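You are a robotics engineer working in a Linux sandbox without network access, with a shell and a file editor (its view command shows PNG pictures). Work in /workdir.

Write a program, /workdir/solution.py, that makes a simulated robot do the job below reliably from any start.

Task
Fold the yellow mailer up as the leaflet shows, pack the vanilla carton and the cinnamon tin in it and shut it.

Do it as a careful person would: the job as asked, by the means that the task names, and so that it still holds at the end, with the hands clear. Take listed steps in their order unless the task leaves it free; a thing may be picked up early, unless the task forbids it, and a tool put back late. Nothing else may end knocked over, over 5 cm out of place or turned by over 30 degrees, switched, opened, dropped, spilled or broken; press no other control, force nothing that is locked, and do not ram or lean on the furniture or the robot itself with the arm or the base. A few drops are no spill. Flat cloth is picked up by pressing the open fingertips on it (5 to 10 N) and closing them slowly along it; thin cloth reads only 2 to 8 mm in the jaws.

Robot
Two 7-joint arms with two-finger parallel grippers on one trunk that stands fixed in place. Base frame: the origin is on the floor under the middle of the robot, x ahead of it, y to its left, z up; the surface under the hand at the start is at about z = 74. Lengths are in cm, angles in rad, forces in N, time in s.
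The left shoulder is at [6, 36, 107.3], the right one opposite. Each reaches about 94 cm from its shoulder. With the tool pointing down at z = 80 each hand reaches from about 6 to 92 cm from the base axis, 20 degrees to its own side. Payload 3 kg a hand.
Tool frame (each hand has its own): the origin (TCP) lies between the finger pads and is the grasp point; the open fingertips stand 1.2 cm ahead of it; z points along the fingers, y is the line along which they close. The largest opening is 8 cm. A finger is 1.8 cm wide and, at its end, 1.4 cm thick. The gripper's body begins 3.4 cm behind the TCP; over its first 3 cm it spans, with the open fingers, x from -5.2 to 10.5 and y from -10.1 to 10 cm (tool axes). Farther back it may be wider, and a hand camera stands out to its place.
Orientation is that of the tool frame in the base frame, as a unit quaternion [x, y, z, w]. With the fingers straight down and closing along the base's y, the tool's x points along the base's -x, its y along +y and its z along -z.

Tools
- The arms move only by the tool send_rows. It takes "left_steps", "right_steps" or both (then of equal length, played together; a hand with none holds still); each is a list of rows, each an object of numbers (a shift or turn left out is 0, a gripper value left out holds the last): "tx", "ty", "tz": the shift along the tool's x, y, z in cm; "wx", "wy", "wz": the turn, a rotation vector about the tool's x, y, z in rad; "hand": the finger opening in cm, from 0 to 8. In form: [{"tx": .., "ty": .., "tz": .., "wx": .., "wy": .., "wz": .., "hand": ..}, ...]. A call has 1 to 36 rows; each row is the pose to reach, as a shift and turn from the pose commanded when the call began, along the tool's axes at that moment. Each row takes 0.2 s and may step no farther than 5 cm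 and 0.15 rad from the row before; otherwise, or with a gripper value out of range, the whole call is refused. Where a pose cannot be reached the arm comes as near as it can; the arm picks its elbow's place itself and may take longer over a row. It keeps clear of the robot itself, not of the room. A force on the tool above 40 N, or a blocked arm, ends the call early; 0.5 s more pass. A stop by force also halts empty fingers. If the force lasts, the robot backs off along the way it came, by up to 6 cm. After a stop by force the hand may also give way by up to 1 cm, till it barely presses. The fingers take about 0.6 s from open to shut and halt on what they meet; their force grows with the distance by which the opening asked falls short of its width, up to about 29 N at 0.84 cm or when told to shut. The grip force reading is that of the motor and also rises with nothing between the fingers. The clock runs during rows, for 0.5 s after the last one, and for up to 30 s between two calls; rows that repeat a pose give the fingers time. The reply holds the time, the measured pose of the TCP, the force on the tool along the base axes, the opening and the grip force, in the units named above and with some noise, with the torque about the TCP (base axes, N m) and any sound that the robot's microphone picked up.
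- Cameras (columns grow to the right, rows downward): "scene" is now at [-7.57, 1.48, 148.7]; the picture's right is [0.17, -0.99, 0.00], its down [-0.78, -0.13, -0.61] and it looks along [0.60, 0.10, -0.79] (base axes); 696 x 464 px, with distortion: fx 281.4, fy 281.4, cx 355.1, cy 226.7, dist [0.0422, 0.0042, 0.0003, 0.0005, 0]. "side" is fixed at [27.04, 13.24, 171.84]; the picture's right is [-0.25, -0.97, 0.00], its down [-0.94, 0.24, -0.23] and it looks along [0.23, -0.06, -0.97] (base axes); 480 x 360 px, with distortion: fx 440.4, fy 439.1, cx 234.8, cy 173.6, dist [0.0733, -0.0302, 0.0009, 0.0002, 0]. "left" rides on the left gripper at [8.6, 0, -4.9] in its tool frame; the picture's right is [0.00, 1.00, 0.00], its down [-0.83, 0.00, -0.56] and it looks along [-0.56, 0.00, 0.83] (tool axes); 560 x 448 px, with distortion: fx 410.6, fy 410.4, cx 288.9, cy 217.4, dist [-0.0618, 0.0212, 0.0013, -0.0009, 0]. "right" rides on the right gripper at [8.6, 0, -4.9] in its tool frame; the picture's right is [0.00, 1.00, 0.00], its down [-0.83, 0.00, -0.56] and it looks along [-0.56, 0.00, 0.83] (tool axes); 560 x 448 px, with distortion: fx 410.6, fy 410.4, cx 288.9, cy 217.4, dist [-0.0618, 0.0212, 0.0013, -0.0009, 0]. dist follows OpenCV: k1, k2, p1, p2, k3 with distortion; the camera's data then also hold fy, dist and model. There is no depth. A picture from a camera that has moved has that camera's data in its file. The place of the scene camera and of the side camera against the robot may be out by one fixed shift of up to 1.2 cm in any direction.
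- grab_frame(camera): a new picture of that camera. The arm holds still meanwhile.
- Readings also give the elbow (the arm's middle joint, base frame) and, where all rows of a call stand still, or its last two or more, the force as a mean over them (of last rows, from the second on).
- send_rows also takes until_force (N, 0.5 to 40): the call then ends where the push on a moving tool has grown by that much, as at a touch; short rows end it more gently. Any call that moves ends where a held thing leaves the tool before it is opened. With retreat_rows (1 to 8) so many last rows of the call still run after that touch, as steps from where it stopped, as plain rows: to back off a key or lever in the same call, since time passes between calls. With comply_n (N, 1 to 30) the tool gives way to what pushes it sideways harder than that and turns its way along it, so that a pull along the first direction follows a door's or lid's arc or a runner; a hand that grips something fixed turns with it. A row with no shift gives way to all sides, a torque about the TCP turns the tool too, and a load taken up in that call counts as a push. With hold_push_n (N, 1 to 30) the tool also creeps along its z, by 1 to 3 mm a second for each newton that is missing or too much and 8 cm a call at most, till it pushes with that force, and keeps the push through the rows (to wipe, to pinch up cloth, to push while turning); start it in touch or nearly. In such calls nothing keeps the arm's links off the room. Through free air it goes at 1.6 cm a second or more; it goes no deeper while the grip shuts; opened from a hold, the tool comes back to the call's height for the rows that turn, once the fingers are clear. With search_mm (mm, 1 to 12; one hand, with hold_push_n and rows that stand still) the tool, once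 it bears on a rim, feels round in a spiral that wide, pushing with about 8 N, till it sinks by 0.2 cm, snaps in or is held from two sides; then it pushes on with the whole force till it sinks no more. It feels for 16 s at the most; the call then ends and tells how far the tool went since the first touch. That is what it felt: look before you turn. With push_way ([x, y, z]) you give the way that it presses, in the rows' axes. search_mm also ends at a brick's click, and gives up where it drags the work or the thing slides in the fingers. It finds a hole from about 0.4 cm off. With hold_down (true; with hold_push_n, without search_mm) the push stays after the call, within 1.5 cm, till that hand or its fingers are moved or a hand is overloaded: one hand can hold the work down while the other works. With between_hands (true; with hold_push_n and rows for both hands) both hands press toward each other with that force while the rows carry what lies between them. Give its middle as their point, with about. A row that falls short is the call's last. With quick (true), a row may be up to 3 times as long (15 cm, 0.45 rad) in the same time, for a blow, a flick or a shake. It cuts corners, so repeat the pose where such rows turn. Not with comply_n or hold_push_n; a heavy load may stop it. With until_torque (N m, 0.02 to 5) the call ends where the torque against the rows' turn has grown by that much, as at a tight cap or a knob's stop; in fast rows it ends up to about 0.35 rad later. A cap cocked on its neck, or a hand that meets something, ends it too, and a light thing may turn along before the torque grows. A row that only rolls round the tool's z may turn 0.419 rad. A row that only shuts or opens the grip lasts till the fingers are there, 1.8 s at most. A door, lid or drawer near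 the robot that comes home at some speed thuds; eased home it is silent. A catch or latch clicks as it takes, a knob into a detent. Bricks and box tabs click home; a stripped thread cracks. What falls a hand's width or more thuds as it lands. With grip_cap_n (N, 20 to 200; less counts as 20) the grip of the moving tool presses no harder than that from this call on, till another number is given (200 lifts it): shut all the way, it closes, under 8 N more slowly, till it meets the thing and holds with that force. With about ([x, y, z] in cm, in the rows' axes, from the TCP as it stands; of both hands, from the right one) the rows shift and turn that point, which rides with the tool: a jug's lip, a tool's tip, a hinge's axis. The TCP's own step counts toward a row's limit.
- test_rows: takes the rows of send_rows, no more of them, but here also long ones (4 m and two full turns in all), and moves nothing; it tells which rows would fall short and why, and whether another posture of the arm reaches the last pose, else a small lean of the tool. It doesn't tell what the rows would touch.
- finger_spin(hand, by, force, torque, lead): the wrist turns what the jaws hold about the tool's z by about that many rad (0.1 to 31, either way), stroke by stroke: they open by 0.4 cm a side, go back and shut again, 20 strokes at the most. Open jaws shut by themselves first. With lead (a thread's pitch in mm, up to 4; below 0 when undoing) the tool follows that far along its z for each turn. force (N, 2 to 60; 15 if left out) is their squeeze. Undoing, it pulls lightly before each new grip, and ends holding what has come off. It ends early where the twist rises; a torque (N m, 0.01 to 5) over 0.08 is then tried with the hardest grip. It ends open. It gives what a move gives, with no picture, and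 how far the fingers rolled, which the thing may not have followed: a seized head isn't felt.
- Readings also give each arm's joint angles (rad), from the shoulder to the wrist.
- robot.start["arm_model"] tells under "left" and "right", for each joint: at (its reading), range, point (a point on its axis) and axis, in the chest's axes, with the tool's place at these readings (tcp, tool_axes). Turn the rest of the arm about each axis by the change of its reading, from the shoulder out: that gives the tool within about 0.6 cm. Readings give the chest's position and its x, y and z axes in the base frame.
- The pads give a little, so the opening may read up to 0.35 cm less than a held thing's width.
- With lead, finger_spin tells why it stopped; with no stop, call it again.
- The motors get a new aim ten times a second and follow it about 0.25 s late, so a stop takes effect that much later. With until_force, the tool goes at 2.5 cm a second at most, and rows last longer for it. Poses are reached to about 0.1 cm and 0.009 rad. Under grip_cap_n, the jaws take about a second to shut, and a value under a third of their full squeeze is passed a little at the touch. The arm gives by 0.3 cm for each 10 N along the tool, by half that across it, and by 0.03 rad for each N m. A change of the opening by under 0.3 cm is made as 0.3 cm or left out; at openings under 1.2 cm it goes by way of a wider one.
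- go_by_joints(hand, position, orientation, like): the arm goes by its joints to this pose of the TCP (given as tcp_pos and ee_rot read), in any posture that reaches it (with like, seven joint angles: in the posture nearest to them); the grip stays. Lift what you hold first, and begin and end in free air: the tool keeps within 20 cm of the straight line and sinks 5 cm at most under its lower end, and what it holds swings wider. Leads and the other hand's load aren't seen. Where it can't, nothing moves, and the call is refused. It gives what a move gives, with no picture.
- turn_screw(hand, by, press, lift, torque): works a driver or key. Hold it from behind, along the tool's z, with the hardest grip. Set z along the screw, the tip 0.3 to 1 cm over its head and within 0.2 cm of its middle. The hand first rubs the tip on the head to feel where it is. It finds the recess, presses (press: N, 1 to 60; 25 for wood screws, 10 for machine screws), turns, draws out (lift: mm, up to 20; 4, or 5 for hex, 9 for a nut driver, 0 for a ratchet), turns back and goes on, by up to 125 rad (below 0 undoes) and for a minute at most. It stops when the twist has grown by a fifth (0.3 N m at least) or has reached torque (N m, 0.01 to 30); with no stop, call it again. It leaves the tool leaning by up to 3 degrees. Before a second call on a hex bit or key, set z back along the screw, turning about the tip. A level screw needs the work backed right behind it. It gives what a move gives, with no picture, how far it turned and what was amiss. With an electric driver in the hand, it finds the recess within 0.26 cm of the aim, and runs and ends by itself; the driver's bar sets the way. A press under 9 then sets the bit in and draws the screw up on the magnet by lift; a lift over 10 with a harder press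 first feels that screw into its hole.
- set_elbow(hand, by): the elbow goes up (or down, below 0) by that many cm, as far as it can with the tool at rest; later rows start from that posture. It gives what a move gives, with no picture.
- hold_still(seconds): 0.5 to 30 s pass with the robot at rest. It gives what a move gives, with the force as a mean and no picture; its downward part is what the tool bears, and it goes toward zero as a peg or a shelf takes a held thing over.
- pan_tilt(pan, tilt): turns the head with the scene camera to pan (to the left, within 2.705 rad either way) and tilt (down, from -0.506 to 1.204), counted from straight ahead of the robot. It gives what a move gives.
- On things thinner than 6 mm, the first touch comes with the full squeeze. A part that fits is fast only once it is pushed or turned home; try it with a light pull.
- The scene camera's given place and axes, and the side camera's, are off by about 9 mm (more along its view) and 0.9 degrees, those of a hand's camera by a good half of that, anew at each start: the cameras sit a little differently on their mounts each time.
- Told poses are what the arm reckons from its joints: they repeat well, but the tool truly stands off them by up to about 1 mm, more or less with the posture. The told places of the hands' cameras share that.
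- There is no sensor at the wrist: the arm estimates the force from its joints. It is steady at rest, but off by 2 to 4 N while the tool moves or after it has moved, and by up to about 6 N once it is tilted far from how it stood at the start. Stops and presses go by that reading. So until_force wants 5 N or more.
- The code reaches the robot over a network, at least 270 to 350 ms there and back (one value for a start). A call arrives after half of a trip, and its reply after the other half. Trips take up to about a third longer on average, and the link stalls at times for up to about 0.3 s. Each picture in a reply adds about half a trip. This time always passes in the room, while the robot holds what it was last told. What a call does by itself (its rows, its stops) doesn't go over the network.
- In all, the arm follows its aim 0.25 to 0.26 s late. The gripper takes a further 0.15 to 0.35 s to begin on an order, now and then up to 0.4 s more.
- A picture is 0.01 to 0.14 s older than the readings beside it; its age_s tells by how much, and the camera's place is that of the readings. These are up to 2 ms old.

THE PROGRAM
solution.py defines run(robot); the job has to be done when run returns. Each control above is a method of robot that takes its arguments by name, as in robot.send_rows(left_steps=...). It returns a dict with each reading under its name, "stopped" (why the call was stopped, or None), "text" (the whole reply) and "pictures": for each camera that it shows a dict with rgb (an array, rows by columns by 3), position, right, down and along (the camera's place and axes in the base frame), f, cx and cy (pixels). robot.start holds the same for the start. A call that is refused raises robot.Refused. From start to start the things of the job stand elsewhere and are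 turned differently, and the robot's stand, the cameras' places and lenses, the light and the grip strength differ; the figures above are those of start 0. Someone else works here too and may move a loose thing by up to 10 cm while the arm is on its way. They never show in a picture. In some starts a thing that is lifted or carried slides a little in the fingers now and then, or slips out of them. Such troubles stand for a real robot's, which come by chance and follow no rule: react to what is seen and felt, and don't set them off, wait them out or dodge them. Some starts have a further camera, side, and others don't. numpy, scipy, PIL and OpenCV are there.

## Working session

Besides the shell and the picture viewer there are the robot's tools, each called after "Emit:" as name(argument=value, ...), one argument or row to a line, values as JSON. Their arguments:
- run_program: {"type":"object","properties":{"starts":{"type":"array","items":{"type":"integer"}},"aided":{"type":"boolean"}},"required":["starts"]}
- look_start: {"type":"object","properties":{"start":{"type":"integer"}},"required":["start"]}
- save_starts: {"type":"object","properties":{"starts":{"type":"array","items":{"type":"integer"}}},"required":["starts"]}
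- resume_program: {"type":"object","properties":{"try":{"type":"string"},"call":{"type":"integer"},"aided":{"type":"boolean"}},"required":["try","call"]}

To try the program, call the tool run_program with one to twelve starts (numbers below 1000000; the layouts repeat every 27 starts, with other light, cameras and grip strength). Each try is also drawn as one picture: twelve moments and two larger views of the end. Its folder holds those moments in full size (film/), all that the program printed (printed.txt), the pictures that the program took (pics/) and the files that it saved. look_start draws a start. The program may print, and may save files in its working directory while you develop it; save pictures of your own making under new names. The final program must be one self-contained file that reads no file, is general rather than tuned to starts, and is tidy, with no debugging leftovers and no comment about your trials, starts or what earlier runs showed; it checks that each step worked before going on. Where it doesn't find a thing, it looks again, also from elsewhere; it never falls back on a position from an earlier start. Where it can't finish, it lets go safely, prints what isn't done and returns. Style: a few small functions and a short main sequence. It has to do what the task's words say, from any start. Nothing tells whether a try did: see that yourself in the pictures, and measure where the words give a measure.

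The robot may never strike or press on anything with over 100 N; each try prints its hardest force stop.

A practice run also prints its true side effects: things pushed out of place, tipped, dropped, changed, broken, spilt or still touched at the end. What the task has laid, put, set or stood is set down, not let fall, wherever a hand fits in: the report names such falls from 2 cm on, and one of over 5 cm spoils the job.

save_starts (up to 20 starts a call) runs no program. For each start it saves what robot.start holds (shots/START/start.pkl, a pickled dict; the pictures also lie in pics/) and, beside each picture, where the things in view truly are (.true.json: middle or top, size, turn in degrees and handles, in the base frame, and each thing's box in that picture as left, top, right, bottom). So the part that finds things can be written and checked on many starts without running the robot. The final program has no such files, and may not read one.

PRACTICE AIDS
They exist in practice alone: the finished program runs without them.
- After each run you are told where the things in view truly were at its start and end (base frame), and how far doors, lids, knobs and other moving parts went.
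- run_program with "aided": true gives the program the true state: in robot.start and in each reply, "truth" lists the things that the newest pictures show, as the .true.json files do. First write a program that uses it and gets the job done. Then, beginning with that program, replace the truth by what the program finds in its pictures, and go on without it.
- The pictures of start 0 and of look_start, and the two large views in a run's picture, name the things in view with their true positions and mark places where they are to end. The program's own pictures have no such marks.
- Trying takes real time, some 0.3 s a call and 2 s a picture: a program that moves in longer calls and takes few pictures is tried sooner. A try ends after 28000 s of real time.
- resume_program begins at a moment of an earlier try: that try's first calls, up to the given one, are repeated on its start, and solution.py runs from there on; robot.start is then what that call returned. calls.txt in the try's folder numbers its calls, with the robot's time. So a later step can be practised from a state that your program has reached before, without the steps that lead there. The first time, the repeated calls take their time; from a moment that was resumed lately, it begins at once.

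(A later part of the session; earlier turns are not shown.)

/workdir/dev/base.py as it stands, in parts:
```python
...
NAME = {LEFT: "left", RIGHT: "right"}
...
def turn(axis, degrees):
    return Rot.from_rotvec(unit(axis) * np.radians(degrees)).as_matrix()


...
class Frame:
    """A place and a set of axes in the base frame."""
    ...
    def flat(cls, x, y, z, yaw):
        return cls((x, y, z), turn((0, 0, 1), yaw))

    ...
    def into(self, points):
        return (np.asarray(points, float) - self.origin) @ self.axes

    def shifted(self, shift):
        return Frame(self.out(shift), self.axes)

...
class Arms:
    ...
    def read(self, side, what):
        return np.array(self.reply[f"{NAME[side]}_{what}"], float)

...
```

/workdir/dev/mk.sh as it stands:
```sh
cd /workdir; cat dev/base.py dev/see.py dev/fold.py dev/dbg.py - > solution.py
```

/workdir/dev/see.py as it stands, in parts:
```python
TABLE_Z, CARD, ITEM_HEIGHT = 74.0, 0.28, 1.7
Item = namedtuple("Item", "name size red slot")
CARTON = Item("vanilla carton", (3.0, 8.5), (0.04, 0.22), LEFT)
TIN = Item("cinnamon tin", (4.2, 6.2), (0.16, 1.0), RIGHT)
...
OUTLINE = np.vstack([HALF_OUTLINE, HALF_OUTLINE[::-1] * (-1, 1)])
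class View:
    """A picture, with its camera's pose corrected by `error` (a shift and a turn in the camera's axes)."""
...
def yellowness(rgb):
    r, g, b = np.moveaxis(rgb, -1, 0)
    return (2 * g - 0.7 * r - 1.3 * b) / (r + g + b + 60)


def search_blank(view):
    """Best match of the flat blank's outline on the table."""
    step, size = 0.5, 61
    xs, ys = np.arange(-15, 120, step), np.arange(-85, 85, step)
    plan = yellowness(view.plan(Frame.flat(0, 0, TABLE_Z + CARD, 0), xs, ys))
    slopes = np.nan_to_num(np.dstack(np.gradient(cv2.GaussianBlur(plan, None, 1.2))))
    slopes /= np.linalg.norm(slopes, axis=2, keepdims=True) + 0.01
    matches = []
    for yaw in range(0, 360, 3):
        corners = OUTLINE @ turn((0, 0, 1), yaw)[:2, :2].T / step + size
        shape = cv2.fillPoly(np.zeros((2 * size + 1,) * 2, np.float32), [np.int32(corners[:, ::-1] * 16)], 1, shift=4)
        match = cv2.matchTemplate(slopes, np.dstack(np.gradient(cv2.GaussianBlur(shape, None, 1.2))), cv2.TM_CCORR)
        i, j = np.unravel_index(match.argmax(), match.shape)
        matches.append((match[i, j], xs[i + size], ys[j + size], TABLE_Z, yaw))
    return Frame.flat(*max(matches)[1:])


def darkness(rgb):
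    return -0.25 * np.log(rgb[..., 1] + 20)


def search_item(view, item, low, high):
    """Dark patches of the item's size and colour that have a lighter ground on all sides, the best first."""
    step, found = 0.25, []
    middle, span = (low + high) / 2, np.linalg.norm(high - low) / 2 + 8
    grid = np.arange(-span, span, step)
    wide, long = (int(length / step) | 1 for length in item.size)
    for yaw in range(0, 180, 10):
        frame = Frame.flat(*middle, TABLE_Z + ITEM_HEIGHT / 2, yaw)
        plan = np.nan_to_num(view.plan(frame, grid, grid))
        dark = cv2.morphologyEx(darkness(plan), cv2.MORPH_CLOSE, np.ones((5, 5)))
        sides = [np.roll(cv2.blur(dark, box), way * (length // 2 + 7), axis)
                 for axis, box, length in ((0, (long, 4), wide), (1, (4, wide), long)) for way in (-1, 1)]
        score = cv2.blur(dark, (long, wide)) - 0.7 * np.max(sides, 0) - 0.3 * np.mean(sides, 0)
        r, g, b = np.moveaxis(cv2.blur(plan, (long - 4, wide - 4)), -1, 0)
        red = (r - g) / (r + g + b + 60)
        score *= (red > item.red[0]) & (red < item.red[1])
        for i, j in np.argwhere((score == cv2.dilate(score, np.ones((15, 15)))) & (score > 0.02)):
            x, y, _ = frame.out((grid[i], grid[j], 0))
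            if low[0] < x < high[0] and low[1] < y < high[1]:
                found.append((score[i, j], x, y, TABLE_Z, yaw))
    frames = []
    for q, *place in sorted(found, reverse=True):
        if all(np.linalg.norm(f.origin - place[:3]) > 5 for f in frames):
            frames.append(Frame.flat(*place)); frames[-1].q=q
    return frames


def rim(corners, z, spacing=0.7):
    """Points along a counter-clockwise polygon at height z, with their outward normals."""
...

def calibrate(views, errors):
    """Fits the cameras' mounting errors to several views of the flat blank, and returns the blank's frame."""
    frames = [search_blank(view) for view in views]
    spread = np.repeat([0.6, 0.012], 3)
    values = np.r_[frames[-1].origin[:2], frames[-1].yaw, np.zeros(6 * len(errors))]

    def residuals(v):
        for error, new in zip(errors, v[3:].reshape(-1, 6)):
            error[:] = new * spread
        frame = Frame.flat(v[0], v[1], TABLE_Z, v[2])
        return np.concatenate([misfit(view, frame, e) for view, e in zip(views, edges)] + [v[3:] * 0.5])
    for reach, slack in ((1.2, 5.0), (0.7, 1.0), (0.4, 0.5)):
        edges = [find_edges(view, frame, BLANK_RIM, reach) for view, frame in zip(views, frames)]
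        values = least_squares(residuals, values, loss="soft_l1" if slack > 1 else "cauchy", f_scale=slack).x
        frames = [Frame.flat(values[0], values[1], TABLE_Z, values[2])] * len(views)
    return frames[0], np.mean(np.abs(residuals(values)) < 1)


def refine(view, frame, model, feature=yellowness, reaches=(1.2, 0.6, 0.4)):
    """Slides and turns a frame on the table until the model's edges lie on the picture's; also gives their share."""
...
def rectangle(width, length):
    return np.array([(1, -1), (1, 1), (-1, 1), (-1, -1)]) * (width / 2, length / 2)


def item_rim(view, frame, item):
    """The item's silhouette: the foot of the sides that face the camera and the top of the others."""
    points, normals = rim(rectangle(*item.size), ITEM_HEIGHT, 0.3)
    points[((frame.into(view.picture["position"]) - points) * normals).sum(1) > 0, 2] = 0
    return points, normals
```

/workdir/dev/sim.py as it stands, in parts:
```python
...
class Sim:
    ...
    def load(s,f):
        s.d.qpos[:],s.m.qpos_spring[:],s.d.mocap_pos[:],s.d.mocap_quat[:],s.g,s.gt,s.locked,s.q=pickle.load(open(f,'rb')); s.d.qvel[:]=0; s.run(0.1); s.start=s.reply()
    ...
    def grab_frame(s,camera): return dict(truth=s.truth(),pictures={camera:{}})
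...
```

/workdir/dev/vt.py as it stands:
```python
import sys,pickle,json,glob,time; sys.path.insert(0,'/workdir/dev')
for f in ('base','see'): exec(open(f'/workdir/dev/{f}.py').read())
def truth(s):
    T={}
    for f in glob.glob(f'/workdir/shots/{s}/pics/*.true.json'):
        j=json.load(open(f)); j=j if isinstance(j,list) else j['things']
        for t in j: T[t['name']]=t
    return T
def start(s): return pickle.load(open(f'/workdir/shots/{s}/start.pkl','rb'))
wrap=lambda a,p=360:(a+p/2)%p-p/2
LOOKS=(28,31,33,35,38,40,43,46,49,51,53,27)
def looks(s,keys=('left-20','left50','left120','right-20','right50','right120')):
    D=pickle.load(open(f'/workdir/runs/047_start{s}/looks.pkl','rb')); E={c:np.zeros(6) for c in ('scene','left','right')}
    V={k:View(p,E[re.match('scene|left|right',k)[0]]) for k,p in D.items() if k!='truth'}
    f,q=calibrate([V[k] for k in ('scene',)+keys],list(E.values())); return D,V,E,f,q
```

View /workdir/v/a.png

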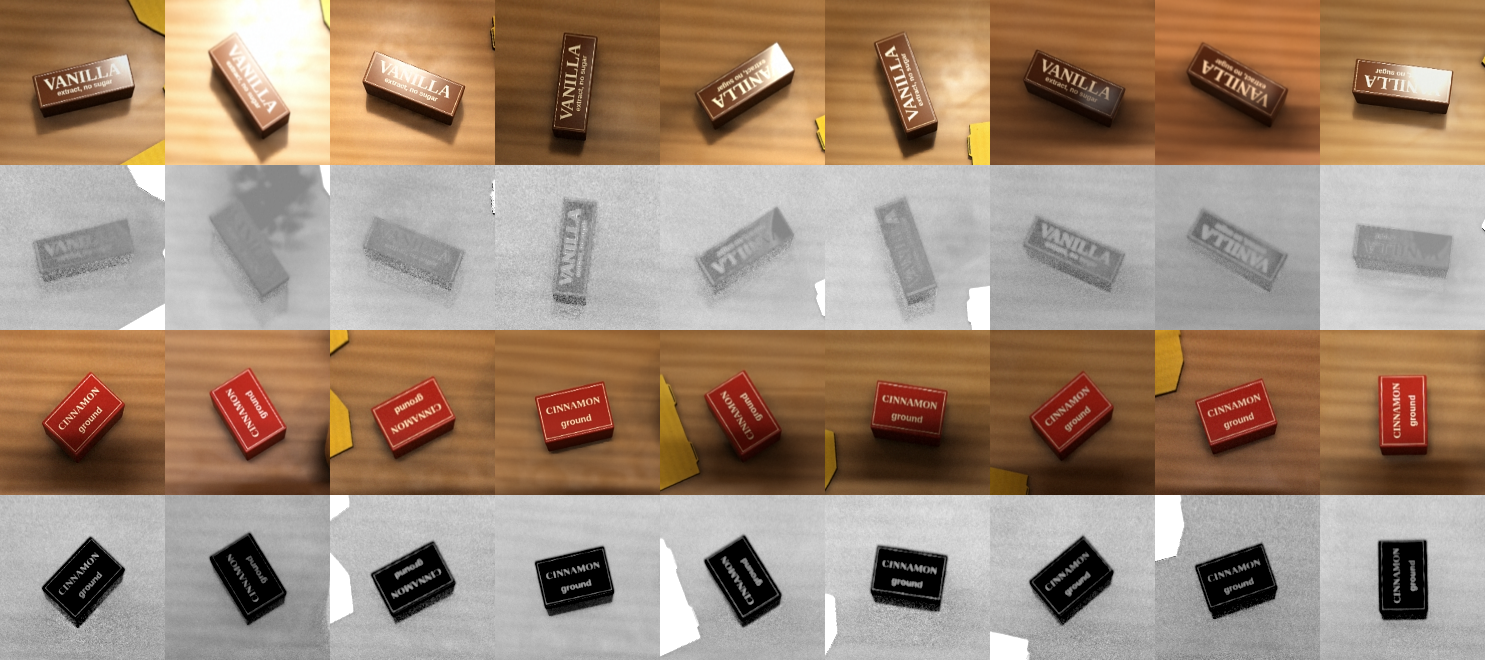

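```bash
cd /workdir; python3 - <<'E'
s=open('dev/see.py').read()
a=s.index('def search_blank'); b=s.index('def darkness')
s=s[:a]+'''def match(view, feature, outlines, middle, span, step):
    """Best fit of the outlines, keyed by yaw, within `span` of `middle`: its score (up to 1) and its frame."""
    size = int(max(np.abs(outline).max() for outline in outlines.values()) / step) + 5
    grid = step * np.arange(-size - span // step, size + span // step + 1)
    plan = feature(view.plan(Frame.flat(*middle, 0), grid, grid))
    slopes = np.nan_to_num(np.dstack(np.gradient(cv2.GaussianBlur(plan, None, 1.2))))
    slopes /= np.linalg.norm(slopes, axis=2, keepdims=True) + 0.01
    fits = []
    for yaw, outline in outlines.items():
        shape = np.zeros((2 * size + 1,) * 2, np.float32)
        cv2.fillPoly(shape, [np.int32((outline[:, ::-1] / step + size) * 16)], 1, shift=4)
        border = np.dstack(np.gradient(cv2.GaussianBlur(shape, None, 1.2)))
        score = cv2.matchTemplate(slopes, border, cv2.TM_CCORR) / np.linalg.norm(border, axis=2).sum()
        i, j = np.unravel_index(score.argmax(), score.shape)
        fits.append((score[i, j], middle[0] + grid[i + size], middle[1] + grid[j + size], TABLE_Z, yaw))
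    return max(fits)[0], Frame.flat(*max(fits)[1:])


def spun(outline, yaw):
    return outline @ turn((0, 0, 1), yaw)[:2, :2].T


def match_blank(view):
    outlines = {yaw: spun(OUTLINE, yaw) for yaw in range(0, 360, 3)}
    return match(view, yellowness, outlines, (55, 0, TABLE_Z + CARD), 40, 0.5)


def match_item(view, item, near, feature=None):
    """Fits the item's silhouette, top and sides together, in a close view."""
    camera = view.picture["position"]
    for span in (12, 2):
        foot = (camera - near)[:2] * ITEM_HEIGHT / (camera[2] - TABLE_Z)
        tops = {yaw: spun(rectangle(*item.size), yaw) for yaw in range(0, 180, 2)}
        outlines = {yaw: cv2.convexHull(np.float32([*top, *(top + foot)]))[:, 0] for yaw, top in tops.items()}
        score, frame = match(view, feature, outlines, (*near[:2], TABLE_Z + ITEM_HEIGHT), span, 0.05 + span / 80)
        near = frame.origin
    return score, frame


'''+s[b:]
s=s.replace('search_blank(view) for','match_blank(view)[1] for'); s=s[:s.index('def item_rim')].rstrip()+'\n'
open('dev/see.py','w').write(s)
E
cat > dev/v3.py <<'E'
exec(open('/workdir/dev/vt.py').read())
C=pickle.load(open('dev/cal.pkl','rb')); k=float(sys.argv[1]); g=float(sys.argv[2])
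def F(rgb): return g*(k*darkness(rgb)-yellowness(rgb))
for s in LOOKS:
    D=pickle.load(open(f'runs/047_start{s}/looks.pkl','rb')); o=[s]
    for it,h in ((CARTON,'left'),(TIN,'right')):
      for az in (80,0):
        v=View(D[f'{h}item{az}'],C[s][0][h]); t=D['truth'][it.name]; c=np.array(t['centre'])
        sh,f=match_item(v,it,c+(2,-3,0),F); e=-f.into(t['centre']); o+=['%5.2f %5.2f %2d %.2f|'%(e[0],e[1],wrap(f.yaw+90-t['yaw'],180),sh)]
    v=View(D['left50'],C[s][0]['left']); o+=['%.2f'%match_item(v,it,C[s][1]+(0,0,0),F)[0]]
    print(*o)
E
python3 dev/v3.py 0.15 2
```

```text
28 -0.06 -0.04  1 0.43|  0.11 -0.08  3 0.39|  0.05 -0.06  1 0.60|  0.04  0.10  1 0.52| 0.30
31 -0.11  0.59  0 0.53| -0.24 -0.47 -4 0.36| -0.01  0.12  3 0.60| -0.20 -0.26 -3 0.58| 0.21
33  0.13  0.02  1 0.46|  0.02  0.17  1 0.40| -0.07  0.03 -2 0.57| -0.01  0.03 -2 0.63| 0.24
35  0.21  0.17  0 0.47|  0.35  0.40 -2 0.45| -0.08 -0.01 -4 0.60|  0.16  0.24  0 0.65| 0.22
38 -0.31  0.03  2 0.48| -0.19 -0.01  4 0.45|  0.18 -0.09  2 0.58| -0.12  0.05  2 0.55| 0.22
40  0.02  0.16 -1 0.48| -0.02  0.09 -1 0.46|  0.12 -0.08  0 0.65|  0.25 -0.06  2 0.61| 0.36
43  0.08  0.02  1 0.44| -0.08  0.10 -3 0.44|  0.28  0.08 -1 0.60|  0.23 -0.01 -1 0.60| 0.22
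46 -0.49  0.35  3 0.51| -0.10  0.07  1 0.45|  0.03  0.10  1 0.53| -0.31 -0.10  5 0.56| 0.18
49 -0.06  0.42  1 0.50|  0.38  0.33 -3 0.49| -0.26  0.04  1 0.66| -0.53 -0.02  1 0.57| 0.29
51  0.15  0.03  2 0.45| -0.11  0.25  0 0.41|  0.24  0.15  2 0.63|  0.29 -0.06  2 0.60| 0.24
53 -0.24 -0.07  0 0.47| -0.26 -0.05  0 0.41|  0.12  0.12  1 0.58|  0.14  0.03  1 0.63| 0.23
27 -0.07 -0.08  1 0.43| -0.07 -0.03  1 0.45|  0.13 -0.20 -1 0.64|  0.03 -0.62 -1 0.67| 0.22
```

```bash
cd /workdir; cat >> dev/see.py <<'E'


def item_rim(view, frame, item):
    """The item's silhouette: the foot of the sides that face the camera and the top of the others."""
    points, normals = rim(rectangle(*item.size), ITEM_HEIGHT, 0.25)
    points[((frame.into(view.picture["position"]) - points) * normals).sum(1) > 0, 2] = 0
    return points, normals
E
cat > dev/v3.py <<'E'
exec(open('/workdir/dev/vt.py').read())
C=pickle.load(open('dev/cal.pkl','rb')); k=float(sys.argv[1]); g=float(sys.argv[2]); sg=float(sys.argv[3]); Q=[];N=[];ER=[];E0=[];Q0=[];N0=[]
def F(rgb): return g*(k*darkness(rgb)-yellowness(rgb))
for s in LOOKS:
    D=pickle.load(open(f'runs/047_start{s}/looks.pkl','rb')); o=[s]
    for it,h in ((CARTON,'left'),(TIN,'right')):
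      for az in (80,0):
        v=View(D[f'{h}item{az}'],C[s][0][h]); t=D['truth'][it.name]; c=np.array(t['centre']); v.rgb=cv2.GaussianBlur(v.rgb,None,sg)
        q,f=match_item(v,it,c+(2,-3,0),F); E0.append(f.into(t['centre'])[:2]); f,sh=refine(v,f,item_rim(v,f,it),F,(0.5,0.3)); e=-f.into(t['centre']); Q.append(sh); Q0.append(q); ER.append([e[0],e[1],wrap(f.yaw+90-t['yaw'],180)])
    for key,p in (('left50',C[s][1]),('right50',np.array(D['truth']['shredding drum']['centre'])+(-8,5,0))):
        v=View(D[key],C[s][0][key[:-2]]); v.rgb=cv2.GaussianBlur(v.rgb,None,sg); q,f=match_item(v,CARTON,p,F); N0.append(q); N.append(refine(v,f,item_rim(v,f,CARTON),F,(0.5,0.3))[1])
print(sys.argv[1:],'match',np.sort(Q0)[:4].round(2),np.sort(N0)[-4:].round(2),np.abs(E0).max(0).round(2),np.std(E0,0).round(2),'share',np.sort(Q)[:4].round(2),np.sort(N)[-4:].round(2),np.abs(ER).max(0).round(2),np.std(ER,0).round(2))
E
for a in "0.15 2 0.5" "0.15 2 1.5" "0.15 4 1.5" "0 3 1.5" "0.3 3 1.5" "0.15 1 1.5"; do OMP_NUM_THREADS=1 python3 dev/v3.py $a & done; wait; nproc
```

```text
['0.3', '3', '1.5'] match [0.47 0.53 0.54 0.54] [0.36 0.38 0.4  0.4 ] [0.53 0.55] [0.2 0.2] share [0.34 0.4  0.4  0.44] [0.42 0.46 0.49 0.49] [0.47 0.45 5.1 ] [0.21 0.23 0.97]
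['0.15', '4', '1.5'] match [0.45 0.55 0.55 0.56] [0.39 0.39 0.42 0.44] [0.53 0.55] [0.21 0.21] share [0.43 0.43 0.44 0.45] [0.46 0.48 0.52 0.55] [0.47 0.43 2.35] [0.2  0.23 0.7 ]
['0', '3', '1.5'] match [0.34 0.36 0.39 0.39] [0.34 0.36 0.41 0.41] [0.62 0.66] [0.25 0.25] share [0.   0.34 0.35 0.4 ] [0.39 0.41 0.45 0.49] [ 0.47 61.57  4.19] [0.21 8.8  1.24]
['0.15', '2', '0.5'] match [0.36 0.39 0.4  0.41] [0.31 0.34 0.36 0.47] [0.53 0.62] [0.2 0.2] share [0.39 0.44 0.45 0.46] [0.48 0.48 0.51 0.71] [0.45 0.43 2.2 ] [0.19 0.21 0.62]
['0.15', '2', '1.5'] match [0.35 0.41 0.41 0.41] [0.31 0.32 0.34 0.38] [0.53 0.62] [0.2  0.23] share [0.28 0.38 0.41 0.42] [0.39 0.42 0.42 0.42] [0.47 0.57 2.35] [0.19 0.24 0.75]
['0.15', '1', '1.5'] match [0.25 0.28 0.28 0.28] [0.26 0.3  0.3  0.33] [0.53 0.63] [0.21 0.24] share [0. 0. 0. 0.] [0.31 0.39 0.41 0.42] [3092.3  1008.17   86.83] [444.63 144.15  12.64]
2
```

```bash
cd /workdir
python3 - <<'E'
s=open('dev/see.py').read()
a=s.index('def match_blank'); b=s.index('def darkness')
s=s[:a]+'''def match_blank(view, near=None):
    yaws = np.arange(0, 360, 3) if near is None else near.yaw + np.arange(-6, 7, 1.5)
    middle, span = ((55, 0), 40) if near is None else (near.origin[:2], 6)
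    return match(view, yellowness, {yaw: spun(OUTLINE, yaw) for yaw in yaws}, (*middle, TABLE_Z + CARD), span, 0.5)


def match_item(view, item, near):
    """Fits the item's silhouette, top and sides together, in a close view; None if it is not there."""
    def contrast(rgb):
        rgb = cv2.GaussianBlur(rgb, None, 1)
        return darkness(rgb) - 3 * yellowness(rgb)
    camera = view.picture["position"]
    tops = {yaw: spun(rectangle(*item.size), yaw) for yaw in range(0, 180, 2)}
    for span in (12, 2):
        foot = (camera - near)[:2] * ITEM_HEIGHT / (camera[2] - TABLE_Z)
        outlines = {yaw: cv2.convexHull(np.float32([*top, *(top + foot)]))[:, 0] for yaw, top in tops.items()}
        score, frame = match(view, contrast, outlines, (*near[:2], TABLE_Z + ITEM_HEIGHT), span, 0.05 + span / 80)
        near = frame.origin
    top = view.plan(frame.shifted((0, 0, ITEM_HEIGHT)), *(np.linspace(-0.45, 0.45, 20) * s for s in item.size))
    red = np.percentile(redness(np.nan_to_num(top)), 75)
    print('   item', item.name, round(float(score), 2), round(float(red), 2), near.round(2), frame.yaw.round())  # DEV
    return frame if score > 0.44 and (red > 0.24) == (item is TIN) else None


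def redness(rgb):
    r, g, b = np.moveaxis(rgb, -1, 0)
    return (r - g) / (r + g + b + 60)


'''+s[b:]
s=s.replace('''        r, g, b = np.moveaxis(cv2.blur(plan, (long - 4, wide - 4)), -1, 0)
        red = (r - g) / (r + g + b + 60)
''','''        red = redness(cv2.blur(plan, (long - 4, wide - 4)))
''')
s=s.replace('''    frames = []
    for q, *place in sorted(found, reverse=True):
        if all(np.linalg.norm(f.origin - place[:3]) > 5 for f in frames):
            frames.append(Frame.flat(*place)); frames[-1].q=q
    return frames
''','''    places = []
    for _, *place in sorted(found, reverse=True):
        if all(np.linalg.norm(other - place) > 5 for other in places):
            places.append(np.array(place))
    return places
''').replace("found.append((score[i, j], x, y, TABLE_Z, yaw))","found.append((score[i, j], x, y, TABLE_Z))")
s=s.replace('"name size red slot"','"name size red side"')
s=s.replace('''def calibrate(views, errors):''','''def calibrate(views, errors, near):''').replace('match_blank(view)[1] for','match_blank(view, near)[1] for')
s=s[:s.index('def item_rim')]+'''class Eyes:
    """Takes pictures, and keeps each camera's mounting error and where the items were last seen."""

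    def __init__(self, robot):
        self.robot, self.seen = robot, {}
        self.errors = {camera: np.zeros(6) for camera in ("scene", "left", "right")}

    def look(self, camera="scene"):
        camera = NAME.get(camera, camera)
        return View(self.robot.grab_frame(camera=camera)["pictures"][camera], self.errors[camera])
'''
open('dev/see.py','w').write(s)
E
grep -n "^def \|^class " dev/see.py; python3 - <<'E'
exec(open('/workdir/dev/vt.py').read())
C=pickle.load(open('/workdir/dev/cal.pkl','rb')); import io,contextlib
b=io.StringIO()
with contextlib.redirect_stdout(b):
  for s in LOOKS:
    D=pickle.load(open(f'/workdir/runs/047_start{s}/looks.pkl','rb'))
    for it,h in ((CARTON,'left'),(TIN,'right')):
      for az in (80,0):
        v=View(D[f'{h}item{az}'],C[s][0][h]); match_item(v,it,np.array(D['truth'][it.name]['centre'])+(2,-3,0))
L=[l.split() for l in b.getvalue().splitlines()]
for n in ('vanilla','cinnamon'): print(n,sorted(l[3] for l in L if l[1]==n)[:5],sorted(l[4] for l in L if l[1]==n))
E
```

```text
13:class View:
42:def yellowness(rgb):
47:def match(view, feature, outlines, middle, span, step):
65:def spun(outline, yaw):
69:def match_blank(view, near=None):
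75:def match_item(view, item, near):
93:def redness(rgb):
98:def darkness(rgb):
102:def search_item(view, item, low, high):
128:def rim(corners, z, spacing=0.7):
141:def find_edges(view, frame, model, reach, feature=yellowness, least=0.025):
162:def misfit(view, frame, edges):
167:def calibrate(views, errors, near):
185:def refine(view, frame, model, feature=yellowness, reaches=(1.2, 0.6, 0.4)):
198:def find_table(view):
209:def rectangle(width, length):
213:class Eyes:
vanilla ['0.48', '0.54', '0.54', '0.55', '0.58'] ['0.09', '0.09', '0.1', '0.1', '0.1', '0.1', '0.11', '0.11', '0.13', '0.13', '0.13', '0.14', '0.14', '0.14', '0.15', '0.15', '0.15', '0.16', '0.16', '0.16', '0.17', '0.18', '0.18', '0.19']
cinnamon ['0.61', '0.69', '0.7', '0.7', '0.7'] ['0.3', '0.31', '0.34', '0.34', '0.35', '0.35', '0.36', '0.37', '0.37', '0.39', '0.39', '0.39', '0.41', '0.42', '0.43', '0.44', '0.44', '0.44', '0.45', '0.45', '0.45', '0.46', '0.46', '0.46']
```

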